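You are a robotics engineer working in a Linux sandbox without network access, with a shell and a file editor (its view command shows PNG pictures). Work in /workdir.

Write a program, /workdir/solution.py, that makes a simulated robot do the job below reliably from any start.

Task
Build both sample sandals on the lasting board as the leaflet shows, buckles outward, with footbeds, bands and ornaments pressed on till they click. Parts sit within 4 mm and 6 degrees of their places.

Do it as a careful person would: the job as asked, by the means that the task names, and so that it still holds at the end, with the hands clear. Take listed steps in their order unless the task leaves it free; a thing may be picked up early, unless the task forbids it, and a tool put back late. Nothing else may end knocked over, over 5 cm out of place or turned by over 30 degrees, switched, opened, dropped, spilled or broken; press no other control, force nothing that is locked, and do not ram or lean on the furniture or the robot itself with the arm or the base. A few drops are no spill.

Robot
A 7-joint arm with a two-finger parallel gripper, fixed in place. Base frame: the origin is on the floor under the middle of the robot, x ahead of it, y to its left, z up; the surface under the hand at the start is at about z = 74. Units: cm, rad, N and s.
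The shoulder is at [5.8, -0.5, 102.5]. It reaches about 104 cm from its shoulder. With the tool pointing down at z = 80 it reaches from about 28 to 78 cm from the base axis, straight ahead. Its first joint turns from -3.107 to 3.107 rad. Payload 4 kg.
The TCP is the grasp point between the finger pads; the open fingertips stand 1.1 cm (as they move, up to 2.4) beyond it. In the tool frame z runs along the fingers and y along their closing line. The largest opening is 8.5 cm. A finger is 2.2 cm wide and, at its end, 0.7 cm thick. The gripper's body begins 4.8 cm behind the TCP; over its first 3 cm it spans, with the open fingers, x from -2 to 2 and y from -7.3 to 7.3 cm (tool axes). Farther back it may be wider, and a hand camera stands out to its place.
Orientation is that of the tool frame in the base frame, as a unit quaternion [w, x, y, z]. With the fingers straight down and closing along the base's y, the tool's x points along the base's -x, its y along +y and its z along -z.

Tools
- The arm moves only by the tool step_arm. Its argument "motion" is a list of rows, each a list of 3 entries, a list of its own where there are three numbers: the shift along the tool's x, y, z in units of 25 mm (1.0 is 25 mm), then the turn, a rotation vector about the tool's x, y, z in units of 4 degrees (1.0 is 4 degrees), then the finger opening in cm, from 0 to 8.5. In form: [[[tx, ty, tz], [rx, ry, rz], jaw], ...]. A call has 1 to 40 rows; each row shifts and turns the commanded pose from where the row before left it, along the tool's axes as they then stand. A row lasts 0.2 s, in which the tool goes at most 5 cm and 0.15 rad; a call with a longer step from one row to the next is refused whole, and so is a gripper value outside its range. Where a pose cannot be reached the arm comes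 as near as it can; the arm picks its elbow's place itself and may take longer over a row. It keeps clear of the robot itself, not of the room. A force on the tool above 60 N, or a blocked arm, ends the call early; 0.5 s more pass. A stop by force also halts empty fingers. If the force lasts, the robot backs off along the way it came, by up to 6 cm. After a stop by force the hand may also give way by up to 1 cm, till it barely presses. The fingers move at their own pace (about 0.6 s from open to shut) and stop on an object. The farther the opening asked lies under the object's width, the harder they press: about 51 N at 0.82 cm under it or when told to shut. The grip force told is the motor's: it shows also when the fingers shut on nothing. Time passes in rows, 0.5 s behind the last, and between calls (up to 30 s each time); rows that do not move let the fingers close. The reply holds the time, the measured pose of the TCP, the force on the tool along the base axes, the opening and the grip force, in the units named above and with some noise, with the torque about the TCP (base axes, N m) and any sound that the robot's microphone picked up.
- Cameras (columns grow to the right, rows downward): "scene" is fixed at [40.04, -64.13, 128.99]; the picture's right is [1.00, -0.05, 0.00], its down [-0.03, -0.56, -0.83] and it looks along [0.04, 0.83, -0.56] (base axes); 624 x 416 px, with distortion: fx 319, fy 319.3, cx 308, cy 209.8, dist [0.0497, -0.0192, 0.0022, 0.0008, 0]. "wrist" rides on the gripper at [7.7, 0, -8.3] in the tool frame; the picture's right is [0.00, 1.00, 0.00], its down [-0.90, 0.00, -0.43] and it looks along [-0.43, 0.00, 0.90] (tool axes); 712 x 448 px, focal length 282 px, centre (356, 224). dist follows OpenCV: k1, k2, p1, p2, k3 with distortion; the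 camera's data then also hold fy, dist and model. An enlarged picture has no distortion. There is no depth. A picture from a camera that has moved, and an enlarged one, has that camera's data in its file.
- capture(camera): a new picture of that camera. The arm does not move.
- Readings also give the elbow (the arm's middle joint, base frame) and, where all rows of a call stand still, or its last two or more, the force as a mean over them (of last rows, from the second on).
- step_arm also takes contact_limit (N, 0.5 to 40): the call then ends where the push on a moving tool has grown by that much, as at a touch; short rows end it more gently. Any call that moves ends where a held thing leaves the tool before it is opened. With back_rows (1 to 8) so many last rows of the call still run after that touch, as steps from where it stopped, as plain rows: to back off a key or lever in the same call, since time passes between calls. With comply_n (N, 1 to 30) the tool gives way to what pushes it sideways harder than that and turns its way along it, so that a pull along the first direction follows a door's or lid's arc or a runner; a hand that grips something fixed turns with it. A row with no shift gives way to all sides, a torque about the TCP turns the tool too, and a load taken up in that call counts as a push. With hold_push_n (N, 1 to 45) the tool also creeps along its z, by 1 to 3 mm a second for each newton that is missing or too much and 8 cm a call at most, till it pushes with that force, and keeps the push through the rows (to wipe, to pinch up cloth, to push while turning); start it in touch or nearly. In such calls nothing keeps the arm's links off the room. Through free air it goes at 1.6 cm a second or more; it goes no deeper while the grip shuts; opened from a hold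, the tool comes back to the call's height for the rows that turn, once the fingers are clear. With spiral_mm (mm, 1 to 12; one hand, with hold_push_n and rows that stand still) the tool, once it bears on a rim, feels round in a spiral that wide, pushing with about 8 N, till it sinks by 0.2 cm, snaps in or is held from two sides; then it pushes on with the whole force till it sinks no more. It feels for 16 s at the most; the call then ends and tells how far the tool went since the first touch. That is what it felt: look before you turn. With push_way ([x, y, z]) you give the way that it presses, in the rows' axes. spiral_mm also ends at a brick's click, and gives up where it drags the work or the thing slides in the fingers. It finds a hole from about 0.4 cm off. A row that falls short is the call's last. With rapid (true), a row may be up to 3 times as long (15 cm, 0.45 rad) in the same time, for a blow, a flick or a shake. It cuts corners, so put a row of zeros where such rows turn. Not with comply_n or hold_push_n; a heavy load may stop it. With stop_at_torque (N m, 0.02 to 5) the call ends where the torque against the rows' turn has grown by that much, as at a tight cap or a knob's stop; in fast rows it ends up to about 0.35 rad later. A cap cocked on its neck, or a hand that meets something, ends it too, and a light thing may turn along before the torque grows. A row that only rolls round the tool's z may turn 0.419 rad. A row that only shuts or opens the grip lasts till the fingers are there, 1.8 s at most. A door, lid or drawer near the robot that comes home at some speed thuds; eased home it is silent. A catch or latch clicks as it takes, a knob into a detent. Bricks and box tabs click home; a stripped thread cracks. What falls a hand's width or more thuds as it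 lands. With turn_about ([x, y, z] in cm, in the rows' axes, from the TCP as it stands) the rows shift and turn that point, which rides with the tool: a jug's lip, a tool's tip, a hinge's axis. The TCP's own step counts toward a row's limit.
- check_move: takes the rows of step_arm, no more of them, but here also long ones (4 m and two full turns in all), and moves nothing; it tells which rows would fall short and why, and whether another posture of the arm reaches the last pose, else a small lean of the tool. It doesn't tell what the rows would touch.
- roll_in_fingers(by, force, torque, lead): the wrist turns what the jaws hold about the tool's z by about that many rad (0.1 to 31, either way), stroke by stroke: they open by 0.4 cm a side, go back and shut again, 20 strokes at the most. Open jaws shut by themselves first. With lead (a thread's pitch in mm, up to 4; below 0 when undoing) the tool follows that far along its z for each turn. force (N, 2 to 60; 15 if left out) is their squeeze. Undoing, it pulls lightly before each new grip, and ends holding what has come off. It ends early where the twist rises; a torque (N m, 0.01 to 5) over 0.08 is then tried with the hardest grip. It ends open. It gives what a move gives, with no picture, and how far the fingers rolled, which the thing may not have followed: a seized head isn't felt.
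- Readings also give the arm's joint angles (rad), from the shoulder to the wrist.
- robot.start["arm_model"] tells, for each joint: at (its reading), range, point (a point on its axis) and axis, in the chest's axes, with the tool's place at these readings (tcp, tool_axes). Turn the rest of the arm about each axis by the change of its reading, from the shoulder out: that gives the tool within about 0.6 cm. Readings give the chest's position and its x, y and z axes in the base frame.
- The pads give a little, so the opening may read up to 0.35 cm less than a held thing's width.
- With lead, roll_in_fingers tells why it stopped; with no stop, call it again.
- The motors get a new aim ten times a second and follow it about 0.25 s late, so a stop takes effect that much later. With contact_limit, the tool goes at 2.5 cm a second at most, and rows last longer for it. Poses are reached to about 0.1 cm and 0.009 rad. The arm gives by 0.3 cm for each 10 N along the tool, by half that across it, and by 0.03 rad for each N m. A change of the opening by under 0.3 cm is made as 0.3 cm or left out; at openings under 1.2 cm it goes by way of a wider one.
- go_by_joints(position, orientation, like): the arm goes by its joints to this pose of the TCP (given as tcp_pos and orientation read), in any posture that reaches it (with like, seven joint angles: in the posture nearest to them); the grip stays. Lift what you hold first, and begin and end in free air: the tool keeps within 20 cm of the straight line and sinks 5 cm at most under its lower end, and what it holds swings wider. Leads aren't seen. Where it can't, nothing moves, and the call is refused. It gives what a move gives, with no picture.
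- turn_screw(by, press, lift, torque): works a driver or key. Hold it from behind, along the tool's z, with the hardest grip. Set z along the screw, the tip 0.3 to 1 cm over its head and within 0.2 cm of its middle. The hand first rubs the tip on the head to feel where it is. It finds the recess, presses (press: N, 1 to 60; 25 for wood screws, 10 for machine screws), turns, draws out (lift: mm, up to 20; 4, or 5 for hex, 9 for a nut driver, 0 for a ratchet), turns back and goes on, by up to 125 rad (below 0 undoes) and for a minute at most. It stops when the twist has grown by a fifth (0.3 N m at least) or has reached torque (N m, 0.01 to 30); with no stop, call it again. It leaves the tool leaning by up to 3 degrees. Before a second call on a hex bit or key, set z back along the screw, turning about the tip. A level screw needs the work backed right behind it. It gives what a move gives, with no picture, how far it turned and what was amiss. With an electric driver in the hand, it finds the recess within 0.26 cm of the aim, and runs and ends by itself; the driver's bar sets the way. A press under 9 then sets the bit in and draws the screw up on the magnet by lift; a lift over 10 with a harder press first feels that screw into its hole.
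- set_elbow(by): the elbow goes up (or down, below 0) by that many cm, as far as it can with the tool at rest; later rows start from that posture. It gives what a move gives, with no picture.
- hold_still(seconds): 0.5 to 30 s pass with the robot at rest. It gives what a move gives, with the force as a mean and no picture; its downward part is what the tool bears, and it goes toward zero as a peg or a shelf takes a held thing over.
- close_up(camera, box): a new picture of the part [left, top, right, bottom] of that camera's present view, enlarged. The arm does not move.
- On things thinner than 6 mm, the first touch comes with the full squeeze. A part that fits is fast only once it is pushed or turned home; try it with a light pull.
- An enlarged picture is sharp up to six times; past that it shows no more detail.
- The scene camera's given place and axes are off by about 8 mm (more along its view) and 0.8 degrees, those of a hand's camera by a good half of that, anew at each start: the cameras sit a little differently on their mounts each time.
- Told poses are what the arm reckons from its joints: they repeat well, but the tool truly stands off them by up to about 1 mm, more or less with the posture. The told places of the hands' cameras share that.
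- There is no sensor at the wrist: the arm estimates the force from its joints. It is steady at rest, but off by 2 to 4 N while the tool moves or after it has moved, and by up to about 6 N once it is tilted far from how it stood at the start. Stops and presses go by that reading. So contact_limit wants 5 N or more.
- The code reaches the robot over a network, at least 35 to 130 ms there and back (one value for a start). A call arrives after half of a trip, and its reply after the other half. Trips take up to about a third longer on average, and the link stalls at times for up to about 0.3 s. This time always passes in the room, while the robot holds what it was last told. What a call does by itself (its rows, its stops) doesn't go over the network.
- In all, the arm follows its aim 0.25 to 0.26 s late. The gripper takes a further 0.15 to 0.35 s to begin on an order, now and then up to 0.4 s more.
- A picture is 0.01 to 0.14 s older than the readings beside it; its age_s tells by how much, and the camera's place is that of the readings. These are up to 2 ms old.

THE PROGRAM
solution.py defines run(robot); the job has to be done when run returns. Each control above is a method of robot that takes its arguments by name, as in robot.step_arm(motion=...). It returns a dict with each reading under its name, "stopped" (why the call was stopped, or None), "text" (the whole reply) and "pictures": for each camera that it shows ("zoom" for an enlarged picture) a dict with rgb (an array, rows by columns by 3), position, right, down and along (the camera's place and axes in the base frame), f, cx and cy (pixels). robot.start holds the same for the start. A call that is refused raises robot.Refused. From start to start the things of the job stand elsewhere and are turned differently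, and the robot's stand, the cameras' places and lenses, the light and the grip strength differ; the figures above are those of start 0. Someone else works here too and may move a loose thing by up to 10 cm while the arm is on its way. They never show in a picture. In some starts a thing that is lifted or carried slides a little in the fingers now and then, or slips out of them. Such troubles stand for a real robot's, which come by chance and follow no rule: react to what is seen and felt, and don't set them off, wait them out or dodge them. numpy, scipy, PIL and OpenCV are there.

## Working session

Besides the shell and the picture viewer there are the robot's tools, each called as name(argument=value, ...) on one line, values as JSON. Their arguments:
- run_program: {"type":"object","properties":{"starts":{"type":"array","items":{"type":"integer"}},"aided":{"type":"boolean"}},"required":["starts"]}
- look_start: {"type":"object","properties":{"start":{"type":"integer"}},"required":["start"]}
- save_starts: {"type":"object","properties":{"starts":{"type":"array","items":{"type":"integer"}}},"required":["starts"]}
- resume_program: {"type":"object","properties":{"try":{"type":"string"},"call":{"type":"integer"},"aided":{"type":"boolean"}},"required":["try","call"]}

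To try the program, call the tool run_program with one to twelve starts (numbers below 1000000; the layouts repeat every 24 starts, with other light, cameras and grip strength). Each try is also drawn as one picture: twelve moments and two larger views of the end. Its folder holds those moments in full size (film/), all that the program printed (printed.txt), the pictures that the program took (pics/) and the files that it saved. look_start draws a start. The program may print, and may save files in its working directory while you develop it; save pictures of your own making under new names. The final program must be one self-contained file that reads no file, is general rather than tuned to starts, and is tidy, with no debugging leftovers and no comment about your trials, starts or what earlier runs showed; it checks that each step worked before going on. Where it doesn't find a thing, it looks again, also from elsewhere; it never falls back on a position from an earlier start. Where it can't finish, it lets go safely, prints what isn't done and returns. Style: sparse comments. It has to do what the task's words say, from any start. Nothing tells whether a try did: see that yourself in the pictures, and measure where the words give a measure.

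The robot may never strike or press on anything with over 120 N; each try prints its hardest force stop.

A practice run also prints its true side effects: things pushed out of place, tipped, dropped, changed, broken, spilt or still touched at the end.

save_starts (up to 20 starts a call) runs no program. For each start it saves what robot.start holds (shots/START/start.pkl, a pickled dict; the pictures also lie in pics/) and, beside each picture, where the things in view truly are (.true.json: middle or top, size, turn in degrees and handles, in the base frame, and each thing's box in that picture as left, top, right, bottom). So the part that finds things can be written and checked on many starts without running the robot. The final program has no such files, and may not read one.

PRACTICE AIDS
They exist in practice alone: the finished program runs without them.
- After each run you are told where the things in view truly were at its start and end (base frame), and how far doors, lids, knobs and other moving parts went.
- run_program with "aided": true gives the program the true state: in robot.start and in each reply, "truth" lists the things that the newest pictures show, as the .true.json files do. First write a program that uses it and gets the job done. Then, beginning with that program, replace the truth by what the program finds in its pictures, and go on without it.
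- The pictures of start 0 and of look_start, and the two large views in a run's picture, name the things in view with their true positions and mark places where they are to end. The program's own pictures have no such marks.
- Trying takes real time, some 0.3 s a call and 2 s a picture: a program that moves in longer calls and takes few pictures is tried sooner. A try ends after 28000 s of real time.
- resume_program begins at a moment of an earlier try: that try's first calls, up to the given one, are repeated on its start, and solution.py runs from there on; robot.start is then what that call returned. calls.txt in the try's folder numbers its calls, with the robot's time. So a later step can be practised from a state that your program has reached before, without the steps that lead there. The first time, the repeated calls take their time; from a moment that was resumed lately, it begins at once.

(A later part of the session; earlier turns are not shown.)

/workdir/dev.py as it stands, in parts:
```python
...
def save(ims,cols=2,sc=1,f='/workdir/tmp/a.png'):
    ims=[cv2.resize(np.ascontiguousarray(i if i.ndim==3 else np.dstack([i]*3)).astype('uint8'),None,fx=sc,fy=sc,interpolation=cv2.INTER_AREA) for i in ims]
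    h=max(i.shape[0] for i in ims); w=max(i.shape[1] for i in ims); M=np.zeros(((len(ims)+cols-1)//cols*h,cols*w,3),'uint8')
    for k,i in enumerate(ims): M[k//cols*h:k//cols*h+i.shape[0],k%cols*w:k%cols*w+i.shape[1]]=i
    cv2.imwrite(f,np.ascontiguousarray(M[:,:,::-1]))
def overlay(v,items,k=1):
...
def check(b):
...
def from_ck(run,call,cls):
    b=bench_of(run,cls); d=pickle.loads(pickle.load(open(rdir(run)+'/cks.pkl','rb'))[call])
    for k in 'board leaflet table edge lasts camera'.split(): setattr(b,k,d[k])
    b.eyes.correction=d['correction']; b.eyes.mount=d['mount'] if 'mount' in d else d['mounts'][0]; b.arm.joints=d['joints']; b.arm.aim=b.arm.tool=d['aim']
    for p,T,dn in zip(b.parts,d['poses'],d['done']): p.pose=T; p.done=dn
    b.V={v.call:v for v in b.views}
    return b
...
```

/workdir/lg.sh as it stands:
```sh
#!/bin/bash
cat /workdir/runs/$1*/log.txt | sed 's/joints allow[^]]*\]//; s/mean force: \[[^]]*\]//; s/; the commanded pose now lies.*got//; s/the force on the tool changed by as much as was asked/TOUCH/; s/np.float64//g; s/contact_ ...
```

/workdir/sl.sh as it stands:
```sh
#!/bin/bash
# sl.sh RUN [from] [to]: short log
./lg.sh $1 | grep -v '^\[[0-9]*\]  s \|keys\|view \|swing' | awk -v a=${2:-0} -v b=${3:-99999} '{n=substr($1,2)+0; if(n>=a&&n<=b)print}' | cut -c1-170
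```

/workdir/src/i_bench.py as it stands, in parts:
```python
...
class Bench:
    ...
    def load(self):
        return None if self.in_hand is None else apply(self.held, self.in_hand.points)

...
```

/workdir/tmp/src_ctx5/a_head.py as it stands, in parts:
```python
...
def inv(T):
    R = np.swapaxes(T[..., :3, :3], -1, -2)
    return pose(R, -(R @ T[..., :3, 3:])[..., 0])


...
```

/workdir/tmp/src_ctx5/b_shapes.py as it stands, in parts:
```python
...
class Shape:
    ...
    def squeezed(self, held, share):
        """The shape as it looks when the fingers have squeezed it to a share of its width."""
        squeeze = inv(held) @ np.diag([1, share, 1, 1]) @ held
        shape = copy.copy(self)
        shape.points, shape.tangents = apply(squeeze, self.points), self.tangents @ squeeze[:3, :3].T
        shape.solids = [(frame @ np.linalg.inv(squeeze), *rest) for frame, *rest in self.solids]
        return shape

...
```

run_program(starts=[14,15,16,17,18,43,20,21,46,23,31,37])

```text
start 14: the program ran to its end; ended at 912 s after 485 calls; force stops 0; side effects: none; picture: runs/026_start14/film.png
truly, at the start (base frame, cm): left outsole middle [68.0, -4.4, 75.1], turned 93.0 degrees; left midsole middle [70.4, 41.8, 74.5], turned 92.0 degrees; right outsole middle [72.5, 31.4, 75.1], turned 88.0 degrees; right midsole middle [71.0, -17.2, 74.5], turned 91.0 degrees; left footbed middle [78.9, -34.2, 74.5], turned -125.0 degrees; toe band middle [46.3, -11.4, 75.0], turned -11.0 degrees; flower ornament middle [54.7, 39.0, 74.5], turned 175.0 degrees; buckle band middle [54.6, 29.8, 75.0], turned 98.0 degrees; instep band middle [61.9, -32.2, 75.1], turned -87.0 degrees; concho ornament middle [49.7, 1.3, 74.5], turned 14.0 degrees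; right footbed middle [72.6, 58.0, 74.5], turned -134.0 degrees; toe band middle [55.0, 51.3, 75.0], turned -166.0 degrees; flower ornament middle [51.0, 12.1, 74.5], turned 108.0 degrees; buckle band middle [54.8, -16.0, 75.0], turned -10.0 degrees; instep band middle [42.6, 49.1, 75.1], turned -90.0 degrees; concho ornament middle [49.8, 20.0, 74.5], turned 84.0 degrees
truly, at the end (base frame, cm): left outsole middle [67.0, 7.8, 76.7], turned 90.0 degrees; left midsole middle [67.0, 7.8, 76.9], turned 89.0 degrees; right outsole middle [67.2, 18.3, 76.7], turned 90.0 degrees; right midsole middle [67.1, 18.4, 76.9], turned 90.0 degrees; left footbed middle [67.0, 7.8, 78.0], turned 90.0 degrees; toe band middle [60.4, 8.1, 79.8], turned 90.0 degrees; flower ornament middle [60.4, 8.1, 81.8], turned 135.0 degrees; buckle band middle [64.2, 7.7, 80.1], turned 89.0 degrees; instep band middle [68.2, 7.7, 80.8], turned 89.0 degrees; concho ornament middle [68.2, 7.7, 83.8], turned -17.0 degrees; right footbed middle [67.2, 18.3, 78.0], turned 90.0 degrees; toe band middle [60.5, 18.1, 79.8], turned 90.0 degrees; flower ornament middle [60.5, 18.1, 81.8], turned 90.0 degrees; buckle band middle [64.4, 18.5, 80.1], turned 90.0 degrees; instep band middle [68.3, 18.5, 80.8], turned 90.0 degrees; concho ornament middle [68.3, 18.5, 83.8], turned 114.0 degrees
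left midsole: the fingers came down on something
Both sandals are built.

start 15: the program ran to its end; ended at 987 s after 488 calls; force stops 0; side effects: none; picture: runs/026_start15/film.png
truly, at the start (base frame, cm): left outsole middle [73.0, 0.6, 75.1], turned 90.0 degrees; left midsole middle [75.3, 44.8, 74.5], turned 87.0 degrees; right outsole middle [68.2, 34.2, 75.1], turned 88.0 degrees; right midsole middle [68.7, -10.0, 74.5], turned 88.0 degrees; left footbed middle [71.8, -23.4, 74.5], turned -95.0 degrees; toe band middle [52.2, -9.0, 75.0], turned -156.0 degrees; flower ornament middle [49.7, 26.4, 74.5], turned -11.0 degrees; buckle band middle [57.0, 48.1, 75.0], turned 63.0 degrees; instep band middle [55.0, -22.5, 75.1], turned 62.0 degrees; concho ornament middle [56.4, 0.6, 74.5], turned 124.0 degrees; right footbed middle [44.4, 64.3, 74.5], turned -113.0 degrees; toe band middle [53.2, 36.4, 75.0], turned 42.0 degrees; flower ornament middle [49.5, 12.1, 74.5], turned 76.0 degrees; buckle band middle [42.7, -9.1, 75.0], turned -165.0 degrees; instep band middle [67.1, 60.4, 75.1], turned 118.0 degrees; concho ornament middle [50.9, 43.4, 74.5], turned -123.0 degrees
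truly, at the end (base frame, cm): left outsole middle [67.1, 12.9, 76.7], turned 90.0 degrees; left midsole middle [67.2, 12.9, 76.9], turned 90.0 degrees; right outsole middle [67.1, 23.3, 76.7], turned 90.0 degrees; right midsole middle [67.2, 23.4, 76.9], turned 90.0 degrees; left footbed middle [67.1, 12.9, 78.0], turned 90.0 degrees; toe band middle [60.5, 13.1, 79.8], turned -90.0 degrees; flower ornament middle [60.5, 13.1, 81.8], turned 0.0 degrees; buckle band middle [64.4, 12.7, 80.1], turned 90.0 degrees; instep band middle [68.3, 12.7, 80.8], turned -90.0 degrees; concho ornament middle [68.3, 12.7, 83.8], turned 168.0 degrees; right footbed middle [67.1, 23.3, 78.0], turned 90.0 degrees; toe band middle [60.5, 23.1, 79.8], turned 90.0 degrees; flower ornament middle [60.5, 23.1, 81.8], turned 90.0 degrees; buckle band middle [64.4, 23.5, 80.1], turned 90.0 degrees; instep band middle [68.3, 23.5, 80.8], turned 89.0 degrees; concho ornament middle [68.3, 23.5, 83.8], turned -124.0 degrees
Both sandals are built.

start 16: the program ran to its end; ended at 1326 s after 694 calls; force stops 0; side effects: none; picture: runs/026_start16/film.png
truly, at the start (base frame, cm): left outsole middle [65.0, 10.6, 75.1], turned 97.0 degrees; left midsole middle [65.1, 61.4, 74.5], turned 92.0 degrees; right outsole middle [69.5, 45.9, 75.1], turned -87.0 degrees; right midsole middle [63.8, -0.7, 74.5], turned 85.0 degrees; left footbed middle [65.9, -19.1, 74.5], turned 180.0 degrees; toe band middle [37.4, 3.2, 75.0], turned 165.0 degrees; flower ornament middle [48.5, 51.8, 74.5], turned -35.0 degrees; buckle band middle [41.3, 61.5, 75.0], turned 39.0 degrees; instep band middle [54.2, -14.5, 75.1], turned 99.0 degrees; concho ornament middle [50.0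, 8.5, 74.5], turned -176.0 degrees; right footbed middle [52.4, 73.9, 74.5], turned 81.0 degrees; toe band middle [50.6, 42.8, 75.0], turned 158.0 degrees; flower ornament middle [47.1, 2.3, 74.5], turned 38.0 degrees; buckle band middle [46.2, -7.5, 75.0], turned -104.0 degrees; instep band middle [28.3, 65.6, 75.1], turned -167.0 degrees; concho ornament middle [55.2, 47.4, 74.5], turned -21.0 degrees
truly, at the end (base frame, cm): left outsole middle [62.2, 22.8, 76.7], turned 90.0 degrees; left midsole middle [62.1, 22.8, 76.9], turned 90.0 degrees; right outsole middle [61.9, 33.2, 76.7], turned 90.0 degrees; right midsole middle [61.9, 33.2, 76.9], turned 90.0 degrees; left footbed middle [62.2, 22.8, 78.0], turned 90.0 degrees; toe band middle [55.5, 23.0, 79.8], turned 90.0 degrees; flower ornament middle [55.5, 23.0, 81.8], turned -45.0 degrees; buckle band middle [59.4, 22.6, 80.1], turned 90.0 degrees; instep band middle [63.3, 22.6, 80.8], turned -90.0 degrees; concho ornament middle [63.3, 22.6, 83.8], turned 154.0 degrees; right footbed middle [61.9, 33.2, 78.0], turned 90.0 degrees; toe band middle [55.3, 33.0, 79.8], turned 90.0 degrees; flower ornament middle [55.3, 33.0, 81.8], turned 0.0 degrees; buckle band middle [59.2, 33.4, 80.1], turned 90.0 degrees; instep band middle [63.1, 33.4, 80.8], turned 89.0 degrees; concho ornament middle [63.1, 33.4, 83.8], turned -50.0 degrees
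left outsole: it cannot be put on as it is held
left midsole: the fingers did not come down on its top
right instep band: the arm stopped in row 5: the held thing left the tool; the commanded pose is now the measured one
left buckle band: the arm stopped on its way: the held thing left the tool; the commanded pose is now the measured one
right buckle band: the arm stopped on its way: the held thing left the tool; the commanded pose is now the measured one
right concho: it does not go in
Both sandals are built.

start 17: the program ran to its end; ended at 754 s after 286 calls; force stops 0; side effects: none; picture: runs/026_start17/film.png
truly, at the start (base frame, cm): left outsole middle [71.3, 5.5, 75.1], turned 91.0 degrees; left midsole middle [70.2, 50.5, 74.5], turned 92.0 degrees; right outsole middle [72.5, 40.3, 75.1], turned -90.0 degrees; right midsole middle [67.9, -5.0, 74.5], turned 85.0 degrees; left footbed middle [66.1, -23.2, 74.5], turned 18.0 degrees; toe band middle [51.7, -1.5, 75.0], turned -148.0 degrees; flower ornament middle [50.1, 31.5, 74.5], turned 119.0 degrees; buckle band middle [35.0, 51.0, 75.0], turned 61.0 degrees; instep band middle [53.8, -22.6, 75.1], turned 60.0 degrees; concho ornament middle [57.0, 5.3, 74.5], turned -144.0 degrees; right footbed middle [64.3, 65.5, 74.5], turned 101.0 degrees; toe band middle [55.7, 42.4, 75.0], turned -175.0 degrees; flower ornament middle [50.9, 24.4, 74.5], turned 106.0 degrees; buckle band middle [42.1, -3.8, 75.0], turned -23.0 degrees; instep band middle [36.4, 66.9, 75.1], turned 23.0 degrees; concho ornament middle [51.8, 52.3, 74.5], turned 140.0 degrees
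truly, at the end (base frame, cm): left outsole middle [67.0, 17.9, 76.7], turned 90.0 degrees; left midsole middle [70.2, 50.5, 74.5], turned 92.0 degrees; right outsole middle [42.1, 56.1, 75.7], turned 30.0 degrees; right midsole middle [67.9, -5.0, 74.5], turned 85.0 degrees; toe band middle [51.7, -1.5, 75.0], turned -148.0 degrees; flower ornament middle [50.1, 31.5, 74.5], turned 119.0 degrees; buckle band middle [35.0, 51.0, 75.0], turned 61.0 degrees; instep band middle [53.8, -22.6, 75.1], turned 60.0 degrees; concho ornament middle [57.0, 5.3, 74.5], turned -144.0 degrees; right footbed middle [64.3, 65.5, 74.5], turned 101.0 degrees; toe band middle [55.7, 42.4, 75.0], turned -175.0 degrees; flower ornament middle [50.9, 24.4, 74.5], turned 106.0 degrees; buckle band middle [42.1, -3.8, 75.0], turned -23.0 degrees; instep band middle [35.7, 68.2, 75.2], turned 13.0 degrees; concho ornament middle [51.8, 52.3, 74.5], turned 140.0 degrees; leaflet middle [36.6, 23.0, 87.3], turned 90.0 degrees
right outsole: something lies where it was to be put down
right outsole: something lies where it was to be put down
right outsole: something lies where it was to be put down
right outsole: something lies where it was to be put down
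right outsole: something lies where it was to be put down
right outsole: something lies where it was to be put down
right outsole: something lies where it was to be put down
right outsole: it cannot be put on as it is held
right outsole: it cannot be put on as it is held
Stopped: the right outsole would not go on.
Not done: right outsole, left midsole, right midsole, left footbed, right footbed, left instep band, right instep band, left buckle band, right buckle band, left toe band, right toe band, left concho, right concho, left flower, right flower.

start 18: the program ran to its end; ended at 416 s after 198 calls; force stops 0; side effects: none; picture: runs/026_start18/film.png
truly, at the start (base frame, cm): left outsole middle [73.9, 10.7, 75.1], turned 95.0 degrees; left midsole middle [72.8, 55.7, 74.5], turned 91.0 degrees; right outsole middle [73.6, 46.5, 75.1], turned 90.0 degrees; right midsole middle [72.8, 0.4, 74.5], turned 87.0 degrees; left footbed middle [71.5, -21.6, 74.5], turned -45.0 degrees; toe band middle [55.5, 16.6, 76.0], turned 90.0 degrees; flower ornament middle [54.8, 29.2, 74.5], turned 0.0 degrees; buckle band middle [41.6, 60.1, 75.0], turned -43.0 degrees; instep band middle [48.8, 1.8, 75.1], turned 68.0 degrees; concho ornament middle [57.4, -14.7, 74.5], turned -124.0 degrees; right footbed middle [64.3, 69.7, 74.5], turned -72.0 degrees; toe band middle [56.8, 56.4, 75.0], turned 117.0 degrees; flower ornament middle [55.0, 25.0, 74.5], turned 92.0 degrees; buckle band middle [69.9, -7.8, 75.0], turned -172.0 degrees; instep band middle [56.8, 47.8, 75.1], turned -3.0 degrees; concho ornament middle [55.6, 42.4, 74.5], turned -176.0 degrees
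truly, at the end (base frame, cm): left outsole middle [71.9, 22.7, 76.7], turned 90.0 degrees; left midsole middle [72.8, 55.7, 74.5], turned 91.0 degrees; right outsole middle [80.6, 44.6, 75.1], turned 84.0 degrees; right midsole middle [72.8, 0.4, 74.5], turned 87.0 degrees; left footbed middle [71.5, -21.6, 74.5], turned -45.0 degrees; toe band middle [55.5, 16.6, 76.0], turned 90.0 degrees; flower ornament middle [54.8, 29.2, 74.5], turned 0.0 degrees; buckle band middle [41.6, 60.1, 75.0], turned -43.0 degrees; instep band middle [48.8, 1.8, 75.1], turned 68.0 degrees; right footbed middle [64.3, 69.7, 74.5], turned -72.0 degrees; toe band middle [56.8, 56.4, 75.0], turned 117.0 degrees; flower ornament middle [55.0, 25.0, 74.5], turned 92.0 degrees; instep band middle [56.8, 47.8, 75.1], turned -3.0 degrees; concho ornament middle [55.6, 42.4, 74.5], turned -176.0 degrees; lasting board middle [72.0, 28.0, 75.0], turned 90.0 degrees; leaflet middle [41.6, 28.7, 87.3], turned 89.0 degrees
right outsole: it is not where it was
right outsole: it has slid in the fingers
right outsole: the fingers came down on something
right outsole: the fingers came down on something
right outsole: it has slid in the fingers
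right outsole: it has slid in the fingers
right outsole: it has slid in the fingers
right outsole: it has slid in the fingers
right outsole: it has slid in the fingers
right outsole: it has slid in the fingers
Stopped: the right outsole would not go on.
Not done: right outsole, left midsole, right midsole, left footbed, right footbed, left instep band, right instep band, left buckle band, right buckle band, left toe band, right toe band, left concho, right concho, left flower, right flower.

start 43: the program ran to its end; ended at 762 s after 420 calls; force stops 0; side effects: none; picture: runs/026_start43/film.png
truly, at the start (base frame, cm): left outsole middle [64.9, 5.7, 75.1], turned 97.0 degrees; left midsole middle [63.9, 51.6, 74.5], turned 90.0 degrees; right outsole middle [65.3, 40.4, 75.1], turned 83.0 degrees; right midsole middle [62.5, -5.5, 74.5], turned 89.0 degrees; left footbed middle [64.0, -15.0, 74.5], turned 89.0 degrees; toe band middle [47.8, 3.5, 76.0], turned 102.0 degrees; flower ornament middle [45.6, 30.5, 74.5], turned -170.0 degrees; buckle band middle [43.8, 54.4, 75.0], turned 103.0 degrees; instep band middle [50.1, -24.9, 75.1], turned 144.0 degrees; concho ornament middle [45.2, 13.6, 74.5], turned 31.0 degrees; right footbed middle [60.1, 68.2, 74.5], turned 35.0 degrees; toe band middle [47.2, 39.6, 75.0], turned -109.0 degrees; buckle band middle [48.8, -6.0, 75.0], turned 93.0 degrees; instep band middle [35.4, 65.4, 75.1], turned -132.0 degrees; concho ornament middle [31.4, 51.6, 74.5], turned 60.0 degrees; leaflet middle [31.6, 23.0, 87.3], turned 90.0 degrees
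truly, at the end (base frame, cm): left outsole middle [62.1, 17.7, 76.7], turned 90.0 degrees; left midsole middle [62.2, 17.7, 76.9], turned 90.0 degrees; right outsole middle [62.1, 28.3, 76.7], turned 90.0 degrees; right midsole middle [62.1, 28.4, 76.9], turned 90.0 degrees; left footbed middle [62.1, 17.7, 78.0], turned 90.0 degrees; toe band middle [55.5, 17.9, 79.8], turned 90.0 degrees; flower ornament middle [55.5, 17.9, 81.8], turned 180.0 degrees; buckle band middle [59.3, 17.6, 80.1], turned 90.0 degrees; instep band middle [63.3, 17.6, 80.8], turned 90.0 degrees; concho ornament middle [63.3, 17.6, 83.8], turned 62.0 degrees; right footbed middle [62.1, 28.3, 78.0], turned 90.0 degrees; toe band middle [55.5, 28.2, 79.8], turned 90.0 degrees; flower ornament middle [55.5, 28.2, 81.8], turned 45.0 degrees; buckle band middle [59.4, 28.5, 80.1], turned 90.0 degrees; instep band middle [63.3, 28.5, 80.8], turned 89.0 degrees; concho ornament middle [63.3, 28.5, 83.8], turned 0.0 degrees
right instep band: the arm stopped on its way: the held thing left the tool; the commanded pose is now the measured one
Both sandals are built.

start 20: the program ran to its end; ended at 867 s after 466 calls; force stops 0; side effects: none; picture: runs/026_start20/film.png
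truly, at the start (base frame, cm): left outsole middle [66.3, 9.6, 75.1], turned 94.0 degrees; left midsole middle [62.4, 56.9, 74.5], turned 91.0 degrees; right outsole middle [63.6, 46.5, 75.1], turned 87.0 degrees; right midsole middle [62.9, -2.0, 74.5], turned 92.0 degrees; left footbed middle [73.2, -16.8, 74.5], turned 121.0 degrees; toe band middle [37.8, 0.2, 75.0], turned -25.0 degrees; flower ornament middle [47.0, 0.6, 74.5], turned 171.0 degrees; buckle band middle [38.4, 70.1, 75.0], turned -179.0 degrees; instep band middle [56.9, -11.2, 75.1], turned -165.0 degrees; concho ornament middle [50.1, 11.1, 74.5], turned -101.0 degrees; right footbed middle [63.0, 66.8, 74.5], turned 86.0 degrees; toe band middle [35.6, 57.8, 75.0], turned -11.0 degrees; flower ornament middle [47.9, 55.6, 74.5], turned -107.0 degrees; buckle band middle [50.2, -20.3, 75.0], turned 31.0 degrees; instep band middle [53.2, 77.8, 75.1], turned 126.0 degrees; concho ornament middle [47.1, 43.3, 74.5], turned -128.0 degrees
truly, at the end (base frame, cm): left outsole middle [62.2, 22.7, 76.7], turned 90.0 degrees; left midsole middle [62.1, 22.7, 76.9], turned 90.0 degrees; right outsole middle [62.2, 33.3, 76.7], turned 90.0 degrees; right midsole middle [62.2, 33.4, 76.9], turned 89.0 degrees; left footbed middle [62.2, 22.7, 78.0], turned 90.0 degrees; toe band middle [55.5, 22.9, 79.8], turned 90.0 degrees; flower ornament middle [55.5, 22.9, 81.8], turned 135.0 degrees; buckle band middle [59.4, 22.6, 80.1], turned 90.0 degrees; instep band middle [63.3, 22.6, 80.8], turned 90.0 degrees; concho ornament middle [63.3, 22.6, 83.8], turned -131.0 degrees; right footbed middle [62.2, 33.3, 78.0], turned 89.0 degrees; toe band middle [55.5, 33.2, 79.8], turned 89.0 degrees;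 flower ornament middle [55.5, 33.2, 81.8], turned -136.0 degrees; buckle band middle [59.4, 33.5, 80.1], turned 89.0 degrees; instep band middle [63.3, 33.4, 80.8], turned 89.0 degrees; concho ornament middle [63.3, 33.4, 83.8], turned -128.0 degrees
Both sandals are built.

start 21: the program ran to its end; ended at 669 s after 341 calls; force stops 0; side effects: none; picture: runs/026_start21/film.png
truly, at the start (base frame, cm): left outsole middle [73.8, -0.4, 75.1], turned 93.0 degrees; left midsole middle [71.8, 50.1, 74.5], turned 90.0 degrees; right outsole middle [73.0, 35.5, 75.1], turned 88.0 degrees; right midsole middle [72.1, -10.4, 74.5], turned 90.0 degrees; left footbed middle [80.5, -27.3, 74.5], turned -107.0 degrees; toe band middle [57.9, 1.8, 75.0], turned -70.0 degrees; flower ornament middle [55.3, 22.6, 74.5], turned 79.0 degrees; buckle band middle [48.4, 57.9, 75.0], turned 124.0 degrees; instep band middle [58.6, -25.4, 75.1], turned 119.0 degrees; concho ornament middle [55.4, 8.9, 74.5], turned 77.0 degrees; right footbed middle [73.2, 61.8, 74.5], turned -96.0 degrees; toe band middle [57.2, 37.4, 75.0], turned 69.0 degrees; flower ornament middle [55.7, 15.7, 74.5], turned 118.0 degrees; buckle band middle [52.9, -8.1, 75.0], turned -156.0 degrees; instep band middle [47.9, 48.8, 75.1], turned -50.0 degrees; concho ornament middle [55.5, 30.1, 74.5], turned 86.0 degrees
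truly, at the end (base frame, cm): left outsole middle [72.0, 12.8, 76.7], turned 90.0 degrees; left midsole middle [72.1, 12.8, 76.9], turned 90.0 degrees; right outsole middle [72.1, 23.3, 76.7], turned 90.0 degrees; right midsole middle [72.1, 23.4, 76.9], turned 90.0 degrees; left footbed middle [75.4, -17.1, 74.5], turned -133.0 degrees; toe band middle [57.9, 1.8, 75.0], turned -70.0 degrees; flower ornament middle [55.3, 22.6, 74.5], turned 79.0 degrees; buckle band middle [48.4, 57.9, 75.0], turned 124.0 degrees; instep band middle [58.6, -25.4, 75.1], turned 119.0 degrees; concho ornament middle [55.4, 8.9, 74.5], turned 77.0 degrees; right footbed middle [73.2, 61.8, 74.5], turned -96.0 degrees; toe band middle [57.2, 37.4, 75.0], turned 69.0 degrees; flower ornament middle [55.7, 15.7, 74.5], turned 118.0 degrees; buckle band middle [52.9, -8.1, 75.0], turned -156.0 degrees; instep band middle [47.9, 48.8, 75.1], turned -50.0 degrees; concho ornament middle [55.5, 30.1, 74.5], turned 86.0 degrees
left outsole: it cannot be put on as it is held
left outsole: it is not where it was
left outsole: it cannot be put on as it is held
left outsole: it cannot be put on as it is held
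left outsole: it cannot be put on as it is held
left outsole: it cannot be put on as it is held
left outsole: it cannot be put on as it is held
left outsole: it cannot be put on as it is held
left outsole: it cannot be put on as it is held
left footbed: it is not where it was
left footbed: it is not where it was
left footbed: it is not where it was
left footbed: it is not where it was
left footbed: it is not where it was
left footbed: it is not where it was
left footbed: it is not where it was
left footbed: it is not where it was
Stopped: the left footbed would not go on.
Not done: left footbed, right footbed, left instep band, right instep band, left buckle band, right buckle band, left toe band, right toe band, left concho, right concho, left flower, right flower.

start 46: the program ran to its end; ended at 1148 s after 591 calls; force stops 0; side effects: none; picture: runs/026_start46/film.png
truly, at the start (base frame, cm): left outsole middle [71.0, 14.6, 75.1], turned 94.0 degrees; left midsole middle [74.6, 60.9, 74.5], turned 83.0 degrees; right outsole middle [68.5, 49.9, 75.1], turned 87.0 degrees; right midsole middle [66.9, 4.3, 74.5], turned 87.0 degrees; left footbed middle [73.2, -13.2, 74.5], turned 24.0 degrees; toe band middle [48.9, 6.8, 75.0], turned -119.0 degrees; flower ornament middle [51.3, 15.6, 74.5], turned -14.0 degrees; buckle band middle [51.5, 65.1, 75.0], turned -74.0 degrees; instep band middle [53.9, -15.1, 75.1], turned 146.0 degrees; concho ornament middle [51.4, 22.1, 74.5], turned 92.0 degrees; right footbed middle [61.6, 74.8, 74.5], turned 92.0 degrees; toe band middle [34.5, 66.8, 75.0], turned 39.0 degrees; flower ornament middle [50.3, 26.6, 74.5], turned 70.0 degrees; buckle band middle [53.7, -6.5, 75.0], turned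 12.0 degrees; instep band middle [52.2, 48.8, 75.1], turned 105.0 degrees; concho ornament middle [50.4, 57.3, 74.5], turned 17.0 degrees
truly, at the end (base frame, cm): left outsole middle [67.1, 27.7, 76.7], turned 90.0 degrees; left midsole middle [67.1, 27.7, 76.9], turned 90.0 degrees; right outsole middle [67.2, 38.2, 76.7], turned 89.0 degrees; right midsole middle [67.2, 38.2, 76.9], turned 89.0 degrees; left footbed middle [67.1, 27.7, 78.0], turned 90.0 degrees; toe band middle [60.5, 27.9, 79.8], turned 90.0 degrees; flower ornament middle [60.5, 27.9, 81.8], turned -45.0 degrees; buckle band middle [64.4, 27.6, 80.1], turned 90.0 degrees; instep band middle [68.3, 27.5, 80.8], turned 90.0 degrees; concho ornament middle [68.3, 27.5, 83.8], turned 47.0 degrees; right footbed middle [67.2, 38.2, 78.0], turned 89.0 degrees; toe band middle [60.6, 38.1, 79.8], turned 89.0 degrees; flower ornament middle [60.6, 38.1, 81.8], turned 44.0 degrees; buckle band middle [64.4, 38.4, 80.1], turned 89.0 degrees; instep band middle [68.4, 38.4, 80.8], turned 89.0 degrees; concho ornament middle [68.4, 38.4, 83.8], turned -13.0 degrees
left outsole: it has slid in the fingers
right outsole: it has slid in the fingers
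right outsole: it has slid in the fingers
right outsole: it has slid in the fingers
right outsole: it has slid in the fingers
left footbed: the arm stopped on its way: the held thing left the tool; the commanded pose is now the measured one
right toe band: the arm stopped on its way: the held thing left the tool; the commanded pose is now the measured one
Both sandals are built.

start 23: the program ran to its end; ended at 881 s after 453 calls; force stops 0; side effects: none; picture: runs/026_start23/film.png
truly, at the start (base frame, cm): left outsole middle [63.0, 0.5, 75.1], turned 92.0 degrees; left midsole middle [69.1, 45.9, 74.5], turned 98.0 degrees; right outsole middle [64.2, 34.5, 75.1], turned 88.0 degrees; right midsole middle [64.6, -9.2, 74.5], turned 91.0 degrees; left footbed middle [57.0, -27.9, 74.5], turned -10.0 degrees; toe band middle [45.7, -8.4, 75.0], turned 136.0 degrees; flower ornament middle [46.0, -0.3, 74.5], turned 44.0 degrees; buckle band middle [27.1, 47.0, 75.0], turned -5.0 degrees; instep band middle [47.1, -17.9, 75.1], turned -9.0 degrees; concho ornament middle [45.3, 5.9, 74.5], turned 113.0 degrees; right footbed middle [62.1, 64.3, 74.5], turned 14.0 degrees; toe band middle [38.9, 45.1, 75.0], turned -180.0 degrees; flower ornament middle [45.5, 17.0, 74.5], turned 113.0 degrees; buckle band middle [29.2, -8.2, 75.0], turned -136.0 degrees; instep band middle [46.8, 42.8, 75.1], turned 175.0 degrees; concho ornament middle [45.5, 29.7, 74.5], turned 81.0 degrees
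truly, at the end (base frame, cm): left outsole middle [62.1, 12.8, 76.7], turned 90.0 degrees; left midsole middle [62.1, 12.8, 76.9], turned 90.0 degrees; right outsole middle [62.2, 23.3, 76.7], turned 90.0 degrees; right midsole middle [62.2, 23.4, 76.9], turned 90.0 degrees; left footbed middle [62.1, 12.8, 78.0], turned 90.0 degrees; toe band middle [55.5, 13.1, 79.8], turned 90.0 degrees; flower ornament middle [55.5, 13.1, 81.8], turned 45.0 degrees; buckle band middle [59.4, 12.7, 80.1], turned 90.0 degrees; instep band middle [63.3, 12.7, 80.8], turned 90.0 degrees; concho ornament middle [63.3, 12.7, 83.8], turned 141.0 degrees; right footbed middle [62.2, 23.3, 78.0], turned 89.0 degrees; toe band middle [55.5, 23.2, 79.8], turned -91.0 degrees; flower ornament middle [55.5, 23.2, 81.8], turned 89.0 degrees; buckle band middle [59.4, 23.5, 80.1], turned 89.0 degrees; instep band middle [63.3, 23.5, 80.8], turned 89.0 degrees; concho ornament middle [63.3, 23.5, 83.8], turned 94.0 degrees
Both sandals are built.

start 31: the program ran to its end; ended at 819 s after 432 calls; force stops 0; side effects: none; picture: runs/026_start31/film.png
truly, at the start (base frame, cm): left outsole middle [73.4, 1.5, 75.1], turned 92.0 degrees; left midsole middle [66.6, 48.7, 74.5], turned 91.0 degrees; right outsole middle [68.0, 35.5, 75.1], turned 88.0 degrees; right midsole middle [72.0, -9.5, 74.5], turned 84.0 degrees; left footbed middle [62.4, -19.8, 74.5], turned 88.0 degrees; toe band middle [52.4, 0.5, 76.0], turned 98.0 degrees; flower ornament middle [49.7, 22.3, 74.5], turned 73.0 degrees; buckle band middle [49.9, 46.2, 75.0], turned -82.0 degrees; instep band middle [55.5, -32.7, 75.1], turned 143.0 degrees; concho ornament middle [49.8, 16.6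, 74.5], turned 160.0 degrees; right footbed middle [67.8, 58.2, 74.5], turned 90.0 degrees; toe band middle [53.0, 35.2, 75.0], turned 63.0 degrees; flower ornament middle [53.7, -10.1, 74.5], turned 123.0 degrees; buckle band middle [72.2, -30.3, 75.0], turned 79.0 degrees; instep band middle [63.9, 70.3, 75.1], turned 95.0 degrees; concho ornament middle [49.8, 27.0, 74.5], turned 90.0 degrees
truly, at the end (base frame, cm): left outsole middle [67.1, 12.9, 76.7], turned 90.0 degrees; left midsole middle [67.1, 12.9, 76.9], turned 90.0 degrees; right outsole middle [67.2, 23.3, 76.7], turned 90.0 degrees; right midsole middle [67.2, 23.3, 76.9], turned 90.0 degrees; left footbed middle [67.1, 12.9, 78.0], turned 90.0 degrees; toe band middle [60.5, 13.1, 79.8], turned 90.0 degrees; flower ornament middle [60.5, 13.1, 81.8], turned 45.0 degrees; buckle band middle [64.3, 12.7, 80.1], turned 90.0 degrees; instep band middle [68.3, 12.7, 80.8], turned 90.0 degrees; concho ornament middle [68.3, 12.7, 83.8], turned 115.0 degrees; right footbed middle [67.2, 23.3, 78.0], turned 90.0 degrees; toe band middle [60.5, 23.2, 79.8], turned 90.0 degrees; flower ornament middle [60.5, 23.2, 81.8], turned 90.0 degrees; buckle band middle [64.4, 23.5, 80.1], turned 90.0 degrees; instep band middle [68.3, 23.5, 80.8], turned 89.0 degrees; concho ornament middle [68.3, 23.5, 83.8], turned 119.0 degrees
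Both sandals are built.

start 37: the program ran to its end; ended at 973 s after 500 calls; force stops 0; side effects: none; picture: runs/026_start37/film.png
truly, at the start (base frame, cm): left outsole middle [69.3, -4.6, 75.1], turned 95.0 degrees; left midsole middle [67.5, 41.5, 74.5], turned 89.0 degrees; right outsole middle [68.5, 31.3, 75.1], turned 94.0 degrees; right midsole middle [72.8, -15.5, 74.5], turned -95.0 degrees; left footbed middle [78.6, -32.2, 74.5], turned -124.0 degrees; flower ornament middle [50.8, 8.6, 74.5], turned -109.0 degrees; buckle band middle [39.0, 50.8, 75.0], turned -176.0 degrees; instep band middle [58.4, -38.0, 75.1], turned 31.0 degrees; concho ornament middle [52.2, -11.6, 74.5], turned -20.0 degrees; right footbed middle [67.9, 58.9, 74.5], turned -157.0 degrees; toe band middle [41.0, 39.2, 75.0], turned -51.0 degrees; flower ornament middle [52.3, -3.3, 74.5], turned 6.0 degrees; buckle band middle [54.7, -25.9, 75.0], turned -124.0 degrees; instep band middle [51.8, 43.3, 75.1], turned 131.0 degrees; concho ornament middle [52.1, 30.1, 74.5], turned 84.0 degrees; leaflet middle [37.2, 12.6, 87.3], turned 90.0 degrees
truly, at the end (base frame, cm): left outsole middle [67.2, 7.8, 76.7], turned 90.0 degrees; left midsole middle [67.2, 7.8, 76.9], turned 90.0 degrees; right outsole middle [67.2, 18.3, 76.7], turned 90.0 degrees; right midsole middle [67.2, 18.3, 76.9], turned 90.0 degrees; left footbed middle [67.2, 7.8, 78.0], turned 90.0 degrees; toe band middle [60.5, 8.1, 79.8], turned 90.0 degrees; flower ornament middle [60.5, 8.1, 81.8], turned -135.0 degrees; buckle band middle [64.4, 7.7, 80.1], turned 90.0 degrees; instep band middle [68.3, 7.7, 80.8], turned 90.0 degrees; concho ornament middle [68.3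, 7.7, 83.8], turned 39.0 degrees; right footbed middle [67.2, 18.3, 78.0], turned 90.0 degrees; toe band middle [60.5, 18.1, 79.8], turned 90.0 degrees; flower ornament middle [60.5, 18.1, 81.8], turned 0.0 degrees; buckle band middle [64.4, 18.4, 80.1], turned 90.0 degrees; instep band middle [68.3, 18.4, 80.8], turned 90.0 degrees; concho ornament middle [68.3, 18.4, 83.8], turned 89.0 degrees
Both sandals are built.
```

```bash
cd /workdir && ./sl.sh 026_start17 55 110 | cut -c1-150| head -24; echo; ./sl.sh 026_start18 55 130 | cut -c1-150 | head -30; echo; ./sl.sh 026_start21 38 90 | cut -c1-150 | head -24; ./sl.sh 026_start21 225 290 | cut -c1-150 | head -20
```

```text
[58] put down (42.00,56.00,74.00 y30.0 t0.0)
[58] go_by_joints REFUSED it found no way there; nothing moved
[62] in hand 11 [-0.02 0.03 -0.30 | -0.3 0.2 0.1] 0.79
[64] TROUBLE something lies where it was to be put down
[65] CHECKPOINT right outsole
[66] go_by_joints REFUSED it found no way there; nothing moved
[74] advance right outsole (72.53,40.43,74.00 y-90.0 t0.0) direct inf here 0.25 final 0.14
[74] pick [2.62 0.16 2.39] width 5.59 lean -14.0
[77] sight (72.53,40.43,74.00 y-90.0 t0.0) (72.70,40.47,74.00 y-90.1 t0.0) 0.82
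[81] put down (42.00,56.00,74.00 y30.0 t0.0)
[81] go_by_joints REFUSED it found no way there; nothing moved
[85] in hand 11 [-0.00 0.03 -0.26 | -0.2 0.3 0.1] 0.8
[87] TROUBLE something lies where it was to be put down
[88] CHECKPOINT right outsole
[89] go_by_joints REFUSED it found no way there; nothing moved
[97] advance right outsole (72.61,40.48,74.00 y-90.1 t0.0) direct inf here 0.25 final 0.14
[97] pick [2.62 0.16 2.39] width 5.59 lean -14.0
[100] sight (72.61,40.48,74.00 y-90.1 t0.0) (72.75,40.48,74.00 y-90.3 t0.0) 0.85
[104] put down (42.00,56.00,74.00 y30.0 t0.0)
[104] go_by_joints REFUSED it found no way there; nothing moved
[108] in hand 11 [-0.39 0.04 -0.20 | 0.0 13.3 -0.0] 0.78
[110] TROUBLE something lies where it was to be put down

[57] sight (73.66,46.43,74.00 y89.9 t0.0) (73.85,46.18,74.00 y84.7 t0.0) 0.16
[57] sight (73.66,46.43,74.00 y89.9 t0.0) (73.93,46.34,74.00 y82.9 t0.0) 0.13
[59] sight (73.66,46.43,74.00 y89.9 t0.0) (73.82,46.17,74.00 y84.9 t0.0) 0.15
[59] sight (73.66,46.43,74.00 y89.9 t0.0) (73.90,46.64,74.00 y78.6 t0.0) 0.11
[59] TROUBLE it is not where it was
[59] CHECKPOINT right outsole
[62] advance right outsole (79.77,45.21,74.00 y89.7 t0.0) direct 2.22 here 0.99 final 0.31
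[62] pick [-5.52 -0.01  2.04] width 7.42 lean 28.0
[65] sight (79.77,45.21,74.00 y89.7 t0.0) (79.73,45.26,74.01 y89.7 t0.0) 0.95
[69] hover [ 1.3  7.5 -3.1]
[71] in hand 11 [0.26 0.00 -0.10 | -0.0 -3.4 -0.1] 0.61
[71] TROUBLE it has slid in the fingers
[72] CHECKPOINT right outsole
[79] advance right outsole (79.97,45.07,74.00 y88.3 t0.0) direct 2.22 here 0.99 final 0.31
[79] pick [-5.52 -0.01  2.04] width 7.42 lean 28.0
[82] sight (79.97,45.07,74.00 y88.3 t0.0) (79.91,45.11,74.00 y88.3 t0.0) 0.98
[84] TROUBLE the fingers came down on something
[85] CHECKPOINT right outsole
[88] advance right outsole (79.95,45.08,74.00 y88.3 t0.0) direct 2.22 here 0.99 final 0.31
[88] pick [-5.52 -0.01  2.04] width 7.42 lean 28.0
[91] sight (79.95,45.08,74.00 y88.3 t0.0) (79.90,45.12,74.00 y88.3 t0.0) 0.95
[93] TROUBLE the fingers came down on something
[94] CHECKPOINT right outsole
[97] advance right outsole (79.97,45.09,74.00 y88.4 t0.0) direct 2.22 here 0.99 final 0.31
[97] pick [-5.52 -0.01  2.04] width 7.42 lean 28.0
[100] sight (79.97,45.09,74.00 y88.4 t0.0) (79.91,45.12,74.00 y88.3 t0.0) 0.94
[104] hover [ 1.3  7.5 -3. ]
[106] in hand 11 [0.37 0.01 -0.06 | 0.1 -5.3 -0.5] 0.61
[106] TROUBLE it has slid in the fingers
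[107] CHECKPOINT right outsole

[38] CHECKPOINT survey
[38] advance left outsole (73.85,-0.44,74.00 y93.1 t0.0) direct 0.33 here 0.16 final 0.17
[38] pick [ 2.59 -0.19  2.31] width 5.59 lean 7.0
[41] sight (73.85,-0.44,74.00 y93.1 t0.0) (73.90,-0.25,74.00 y93.2 t0.0) 0.66
[45] hover [ 0.6 -7.5 -3.2]
[47] in hand 1 [0.10 -0.06 -0.55 | 0.2 -0.8 0.2] 0.89
[47] base (71.97,18.15,74.36 y89.8 t0.3) [0.05 -0.06 -0.01 | -0.1 0.0 -0.1] 0.93
[47] TROUBLE it cannot be put on as it is held
[48] CHECKPOINT left outsole
[55] advance left outsole (73.83,-0.05,74.00 y93.0 t0.0) direct 0.33 here 0.16 final 0.17
[55] pick [ 2.59 -0.19  2.31] width 5.59 lean 7.0
[58] sight (73.83,-0.05,74.00 y93.0 t0.0) (73.77,0.43,74.00 y98.0 t0.0) 0.08
[58] sight (73.83,-0.05,74.00 y93.0 t0.0) (74.68,-0.81,74.00 y111.9 t0.0) 0.12
[60] sight (73.83,-0.05,74.00 y93.0 t0.0) (73.76,0.48,74.00 y97.6 t0.0) 0.09
[60] sight (73.83,-0.05,74.00 y93.0 t0.0) (74.55,1.76,74.00 y73.0 t0.0) 0.17
[60] TROUBLE it is not where it was
[60] CHECKPOINT left outsole
[63] advance left outsole (81.05,2.25,74.00 y91.5 t0.0) direct 0.61 here 0.3 final 0.17
[63] pick [ 2.58 -0.2   2.39] width 5.59 lean 14.0
[66] sight (81.05,2.25,74.00 y91.5 t0.0) (81.07,2.24,74.00 y91.6 t0.0) 0.73
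[70] hover [ 1.  -7.5 -3.1]
[72] in hand 1 [0.05 -0.03 -0.58 | 0.2 1.1 0.1] 0.95
[72] base (72.02,18.09,74.35 y89.7 t0.2) [-0.00 0.07 0.01 | -0.0 0.0 0.0] 0.86
[72] TROUBLE it cannot be put on as it is held
[226] in hand 1 [-0.02 -0.06 -0.40 | -0.1 -0.1 0.3] 0.98
[226] base (72.02,18.15,74.33 y89.6 t0.1) [-0.05 -0.03 -0.01 | -0.0 -0.0 -0.0] 0.95
[230] touched [ 0.07 -0.03 -0.06]
[233] inspect [-0.00 -0.04 -0.05 | -0.0 0.0 -0.1] 0.98
[233] miss 0.06 0.05 False
[233] CHECKPOINT left midsole
[233] advance right midsole (72.29,-10.21,74.00 y89.7 t0.0) direct 0.33 here 0.13 final 0.17
[233] pick [2.59 0.19 2.31] width 5.59 lean 7.0
[236] sight (72.29,-10.21,74.00 y89.7 t0.0) (72.10,-10.23,74.00 y89.4 t0.0) 0.53
[236] sight (72.29,-10.21,74.00 y89.7 t0.0) (72.09,-10.23,74.00 y89.3 t0.0) 0.52
[238] sight (72.29,-10.21,74.00 y89.7 t0.0) (72.24,-10.22,74.00 y89.7 t0.0) 0.72
[243] hover [ 0.8  7.5 -4.4]
[245] in hand 11 [-0.05 -0.05 -0.39 | 0.0 0.4 -0.3] 0.83
[245] base (71.97,18.12,74.32 y89.6 t0.1) [0.06 0.06 0.02 | -0.0 -0.0 0.1] 1.0
[249] touched [0.   0.05 0.08]
[252] inspect [-0.00 0.03 0.11 | -0.0 0.0 0.1] 0.93
[252] miss 0.05 0.12 False
[252] CHECKPOINT right midsole
[252] advance left footbed (80.70,-27.41,74.00 y-107.6 t0.0) direct inf here 0.25 final 0.17
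[252] drag (76.85,-26.59,77.61 y39.7 t171.0) [-4.5  7.8  0. ]
```

```bash
cd /workdir && cat > tmp/t2.py <<'E'
exec(open('dev.py').read())
for run in sorted(glob.glob('runs/026_*')):
    name=run.split('/')[1]; c=pickle.load(open(run+'/cks.pkl','rb')); k=min(c)
    b=from_ck(name,k,Builder); print(name,k,check(b))
E
python3 tmp/t2.py
```

```text
026_start14 37 -1out(-0.0,-0.0,-0) +1out(0.0,0.1,-0) -1mid(-0.1,-0.1,0) +1mid(-0.0,-0.0,-0) -1foo(0.1,-0.0,-0) +1foo(-0.0,0.0,0) -1ins(-0.0,-0.1,-0) +1ins(-0.0,-0.0,-1) -1buc(0.1,-0.0,-0) +1buc(0.0,-0.1,0) -1toe(0.0,-0.0,0) +1toe(0.0,0.0,-1) -1con(0.0,-0.1,-0) +1con(0.1,-0.2,-0) -1flo(-0.1,0.0,-0) +1flo(-0.1,-0.0,-0)
026_start15 37 -1out(-0.2,-0.2,-0) +1out(-0.1,0.0,0) -1mid(-0.2,-0.3,-0) +1mid(-0.1,-0.0,-0) -1foo(-0.1,-0.0,-0) +1foo(-0.2,-0.1,-0) -1ins(-0.1,0.0,-0) +1ins(-0.0,-0.2,0) -1buc(0.0,-0.3,-0) +1buc(-0.2,0.1,1) -1toe(-0.1,0.0,-0) +1toe(-0.1,-0.1,0) -1con(-0.2,0.0,-0) +1con(-0.0,-0.1,0) -1flo(-0.1,-0.1,-0) +1flo(-0.1,-0.0,0)
026_start16 41 -1out(0.1,-0.1,-0) +1out(0.2,-0.0,-0) -1mid(0.1,0.1,-0) +1mid(0.0,-0.0,1) -1foo(0.2,-0.1,-0) +1foo(0.1,0.1,-0) -1ins(0.0,-0.1,0) right instep band LOST -1buc(0.0,-0.0,-0) +1buc(0.0,-0.1,0) -1toe(0.1,-0.1,-0) +1toe(0.1,0.1,1) -1con(0.1,-0.0,0) +1con(0.0,0.1,0) -1flo(0.0,0.0,-0) +1flo(0.1,0.0,0)
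026_start17 35 -1out(-0.1,-0.1,-0) +1out(0.0,0.1,0) -1mid(-0.1,-0.1,0) +1mid(-0.0,-0.1,-1) -1foo(-0.0,-0.2,-0) +1foo(-0.0,0.1,-0) -1ins(-0.0,-0.1,-1) right instep band LOST -1buc(-0.1,-0.1,-0) +1buc(0.0,-0.1,-0) -1toe(-0.0,0.0,-1) +1toe(-0.0,-0.0,-0) -1con(-0.0,0.0,0) +1con(-0.0,-0.0,0) -1flo(-0.0,-0.1,-0) +1flo(0.0,0.0,0)
026_start18 37 -1out(0.0,-0.0,-0) +1out(0.1,-0.0,-0) -1mid(0.1,-0.0,-0) +1mid(0.0,-0.1,0) -1foo(0.0,-0.1,-0) +1foo(0.2,0.1,-0) -1ins(0.0,-0.0,0) +1ins(0.1,0.1,-0) -1buc(-0.0,0.0,-0) +1buc(-0.0,-0.0,-0) -1toe(0.1,-0.0,-0) +1toe(0.0,0.0,0) -1con(0.1,-0.0,-0) +1con(0.1,-0.0,-0) -1flo(0.1,-0.0,-0) +1flo(0.1,0.0,-0)
026_start20 43 -1out(-0.1,0.0,-0) +1out(-0.1,0.1,-0) -1mid(-0.1,0.0,-1) +1mid(0.0,0.0,0) -1foo(0.0,-0.0,-1) +1foo(-0.1,0.1,0) -1ins(0.1,-0.1,-0) +1ins(-0.0,0.0,-0) -1buc(0.1,0.2,-1) +1buc(0.1,0.0,-0) -1toe(0.1,0.0,0) +1toe(0.0,0.0,0) -1con(0.0,0.1,-0) +1con(-0.0,0.0,-0) -1flo(0.1,-0.0,-1) +1flo(-0.0,0.0,-0)
026_start21 38 -1out(0.1,-0.1,0) +1out(0.0,0.4,-0) -1mid(0.0,0.2,0) +1mid(0.2,0.2,-0) -1foo(0.2,-0.1,-1) +1foo(0.1,0.4,0) -1ins(0.1,0.1,-0) +1ins(-0.1,-0.0,-1) -1buc(0.1,-0.1,-0) +1buc(-0.1,0.1,1) -1toe(0.1,0.0,0) +1toe(0.0,0.1,0) -1con(0.0,0.2,0) +1con(-0.1,0.1,-0) -1flo(0.1,0.0,-1) +1flo(-0.1,0.2,0)
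026_start23 40 -1out(-0.1,-0.2,-0) +1out(0.0,-0.1,-0) -1mid(0.0,-0.2,0) +1mid(-0.1,-0.1,-0) -1foo(-0.0,-0.2,-0) +1foo(0.0,-0.2,-0) -1ins(-0.1,-0.1,-1) +1ins(0.1,-0.2,-0) -1buc(-0.1,-0.1,-0) +1buc(-0.2,-0.0,-0) -1toe(-0.0,-0.1,0) +1toe(0.0,-0.1,0) -1con(-0.0,-0.1,-0) +1con(0.0,-0.1,-0) -1flo(0.0,-0.1,-1) +1flo(-0.0,-0.1,-0)
026_start31 38 -1out(-0.2,-0.0,0) +1out(-0.0,0.1,-0) -1mid(-0.1,-0.0,0) +1mid(-0.1,-0.0,0) -1foo(-0.1,-0.1,-0) +1foo(-0.1,-0.0,-0) -1ins(-0.0,-0.0,-0) +1ins(-0.0,-0.1,0) -1buc(-0.1,0.0,0) +1buc(0.0,0.1,0) -1toe(-0.0,0.1,-1) +1toe(-0.1,-0.1,-0) -1con(-0.1,-0.0,-0) +1con(-0.0,0.0,-0) -1flo(-0.0,-0.0,-1) +1flo(-0.0,0.0,-1)
026_start37 37 -1out(0.1,-0.1,0) +1out(-0.0,0.1,1) -1mid(0.2,-0.0,-0) +1mid(0.1,0.0,0) -1foo(0.2,0.0,0) +1foo(0.1,0.0,0) -1ins(0.1,0.0,0) +1ins(-0.0,0.1,-0) -1buc(0.2,0.1,0) +1buc(-0.1,-0.1,1) -1toe(0.0,0.0,1) +1toe(-1.2,53.4,12) -1con(0.0,-0.0,-0) +1con(0.1,0.1,-0) -1flo(0.0,-0.0,0) +1flo(0.0,-0.0,1)
026_start43 37 -1out(0.2,-0.0,0) +1out(0.0,0.0,0) -1mid(0.1,0.0,-0) +1mid(0.0,0.1,-0) -1foo(0.0,0.1,0) +1foo(0.1,0.1,1) -1ins(0.0,-0.0,1) +1ins(0.0,0.1,-0) -1buc(0.1,-0.1,-1) +1buc(0.1,0.1,0) -1toe(-0.0,0.1,0) +1toe(0.0,0.0,-1) -1con(0.0,-0.1,-0) +1con(0.0,-0.1,0) -1flo(0.1,-0.0,0) +1flo(-9.9,-34.1,22)
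026_start46 48 -1out(-0.2,0.0,-0) +1out(0.1,0.1,-0) -1mid(-0.1,0.0,-0) +1mid(0.1,0.0,-0) -1foo(0.0,0.0,-0) +1foo(0.0,0.2,-0) -1ins(0.1,-0.0,-0) +1ins(0.0,0.1,-1) -1buc(-0.0,0.2,0) +1buc(0.1,-0.0,-1) -1toe(0.1,0.0,-1) +1toe(-0.0,0.1,-1) -1con(0.1,0.1,-0) +1con(-0.1,0.0,0) -1flo(0.0,0.1,-1) +1flo(-0.0,0.1,0)
```

```bash
cd /workdir && ./sl.sh 026_start46 48 150 | grep "pick\|in hand\|hover" | head -24; ./lg.sh 026_start18 | awk '/^\[6[6-9]\]|^\[70\]/' | grep " s " | cut -c1-120; cat > tmp/t2.py <<'E'
exec(open('dev.py').read())
b=from_ck('026_start18',59,Builder); v=b.V[71]; part=b.parts[1]
g=np.argmin(np.linalg.norm(part.grasps[:,:3,3]-[-5.52,-0.01,2.04],axis=1)+10*(np.sign(part.grasps[:,2,0])!=1)*0)
gs=np.flatnonzero(np.linalg.norm(part.grasps[:,:3,3]-[-5.52,-0.01,2.04],axis=1)<0.03)
ims=[]
for g in gs:
    held=inv(part.grasps[g]); 
    if (v.tool@held)[2,2]<.9: continue
    sh=part.shape.squeezed(held,(v.gap-.16)/7.42); print(v.gap)
    ims.append(overlay(v,[(sh,v.tool@held)]))
save(ims+[v.rgb],cols=2)
E
python3 tmp/t2.py
```

```text
[48] pick [ 2.6  -0.18  2.19] width 5.59 lean 0.0
[55] hover [-0.2  7.5 -3.3]
[57] in hand 11 [1.42 0.06 0.52 | -0.4 -38.7 1.0] 0.19
[61] pick [ 2.58 -0.2   2.39] width 5.59 lean 14.0
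[68] hover [ 1.1 -7.5 -3.1]
[70] in hand 0 [0.09 -0.01 -0.11 | -0.1 0.0 0.1] 0.89
[77] pick [-5.31  0.01  1.93] width 7.42 lean 14.0
[84] hover [ 0.5  7.5 -3.3]
[86] in hand 11 [-0.69 -0.02 0.64 | 0.2 34.9 0.6] 0.28
[94] pick [-5.31  0.01  1.93] width 7.42 lean 14.0
[101] hover [ 0.5  7.5 -3.3]
[103] in hand 11 [-0.99 -0.00 0.02 | 0.0 22.3 -0.4] 0.36
[111] pick [-5.31  0.01  1.93] width 7.42 lean 14.0
[118] hover [ 0.5  7.5 -3.3]
[120] in hand 11 [0.56 -0.06 0.64 | 0.2 -27.4 -0.5] 0.26
[128] pick [-5.31  0.01  1.93] width 7.42 lean 14.0
[135] hover [ 0.5  7.5 -3.3]
[137] in hand 11 [-0.32 -0.02 0.36 | 0.0 15.8 0.1] 0.33
[145] pick [-5.31  0.01  1.93] width 7.42 lean 14.0
[66]  s 1  [74.17, 45.33, 81.67] F [-2.0, -1.3, 0.1] gap 8.51 0.0  
[67]  s 14 {'cl': 6} [74.3, 45.26, 76.0] F [-2.1, -1.1, 2.0] gap 8.51 0.1  
[68]  s 3  [74.31, 45.32, 76.2] F [-3.7, -0.5, 2.0] gap 6.62 12.0   
[69]  s 5  [74.26, 45.3, 82.54] F [-0.7, -1.6, 0.9] gap 6.59 11.7  
6.59
```

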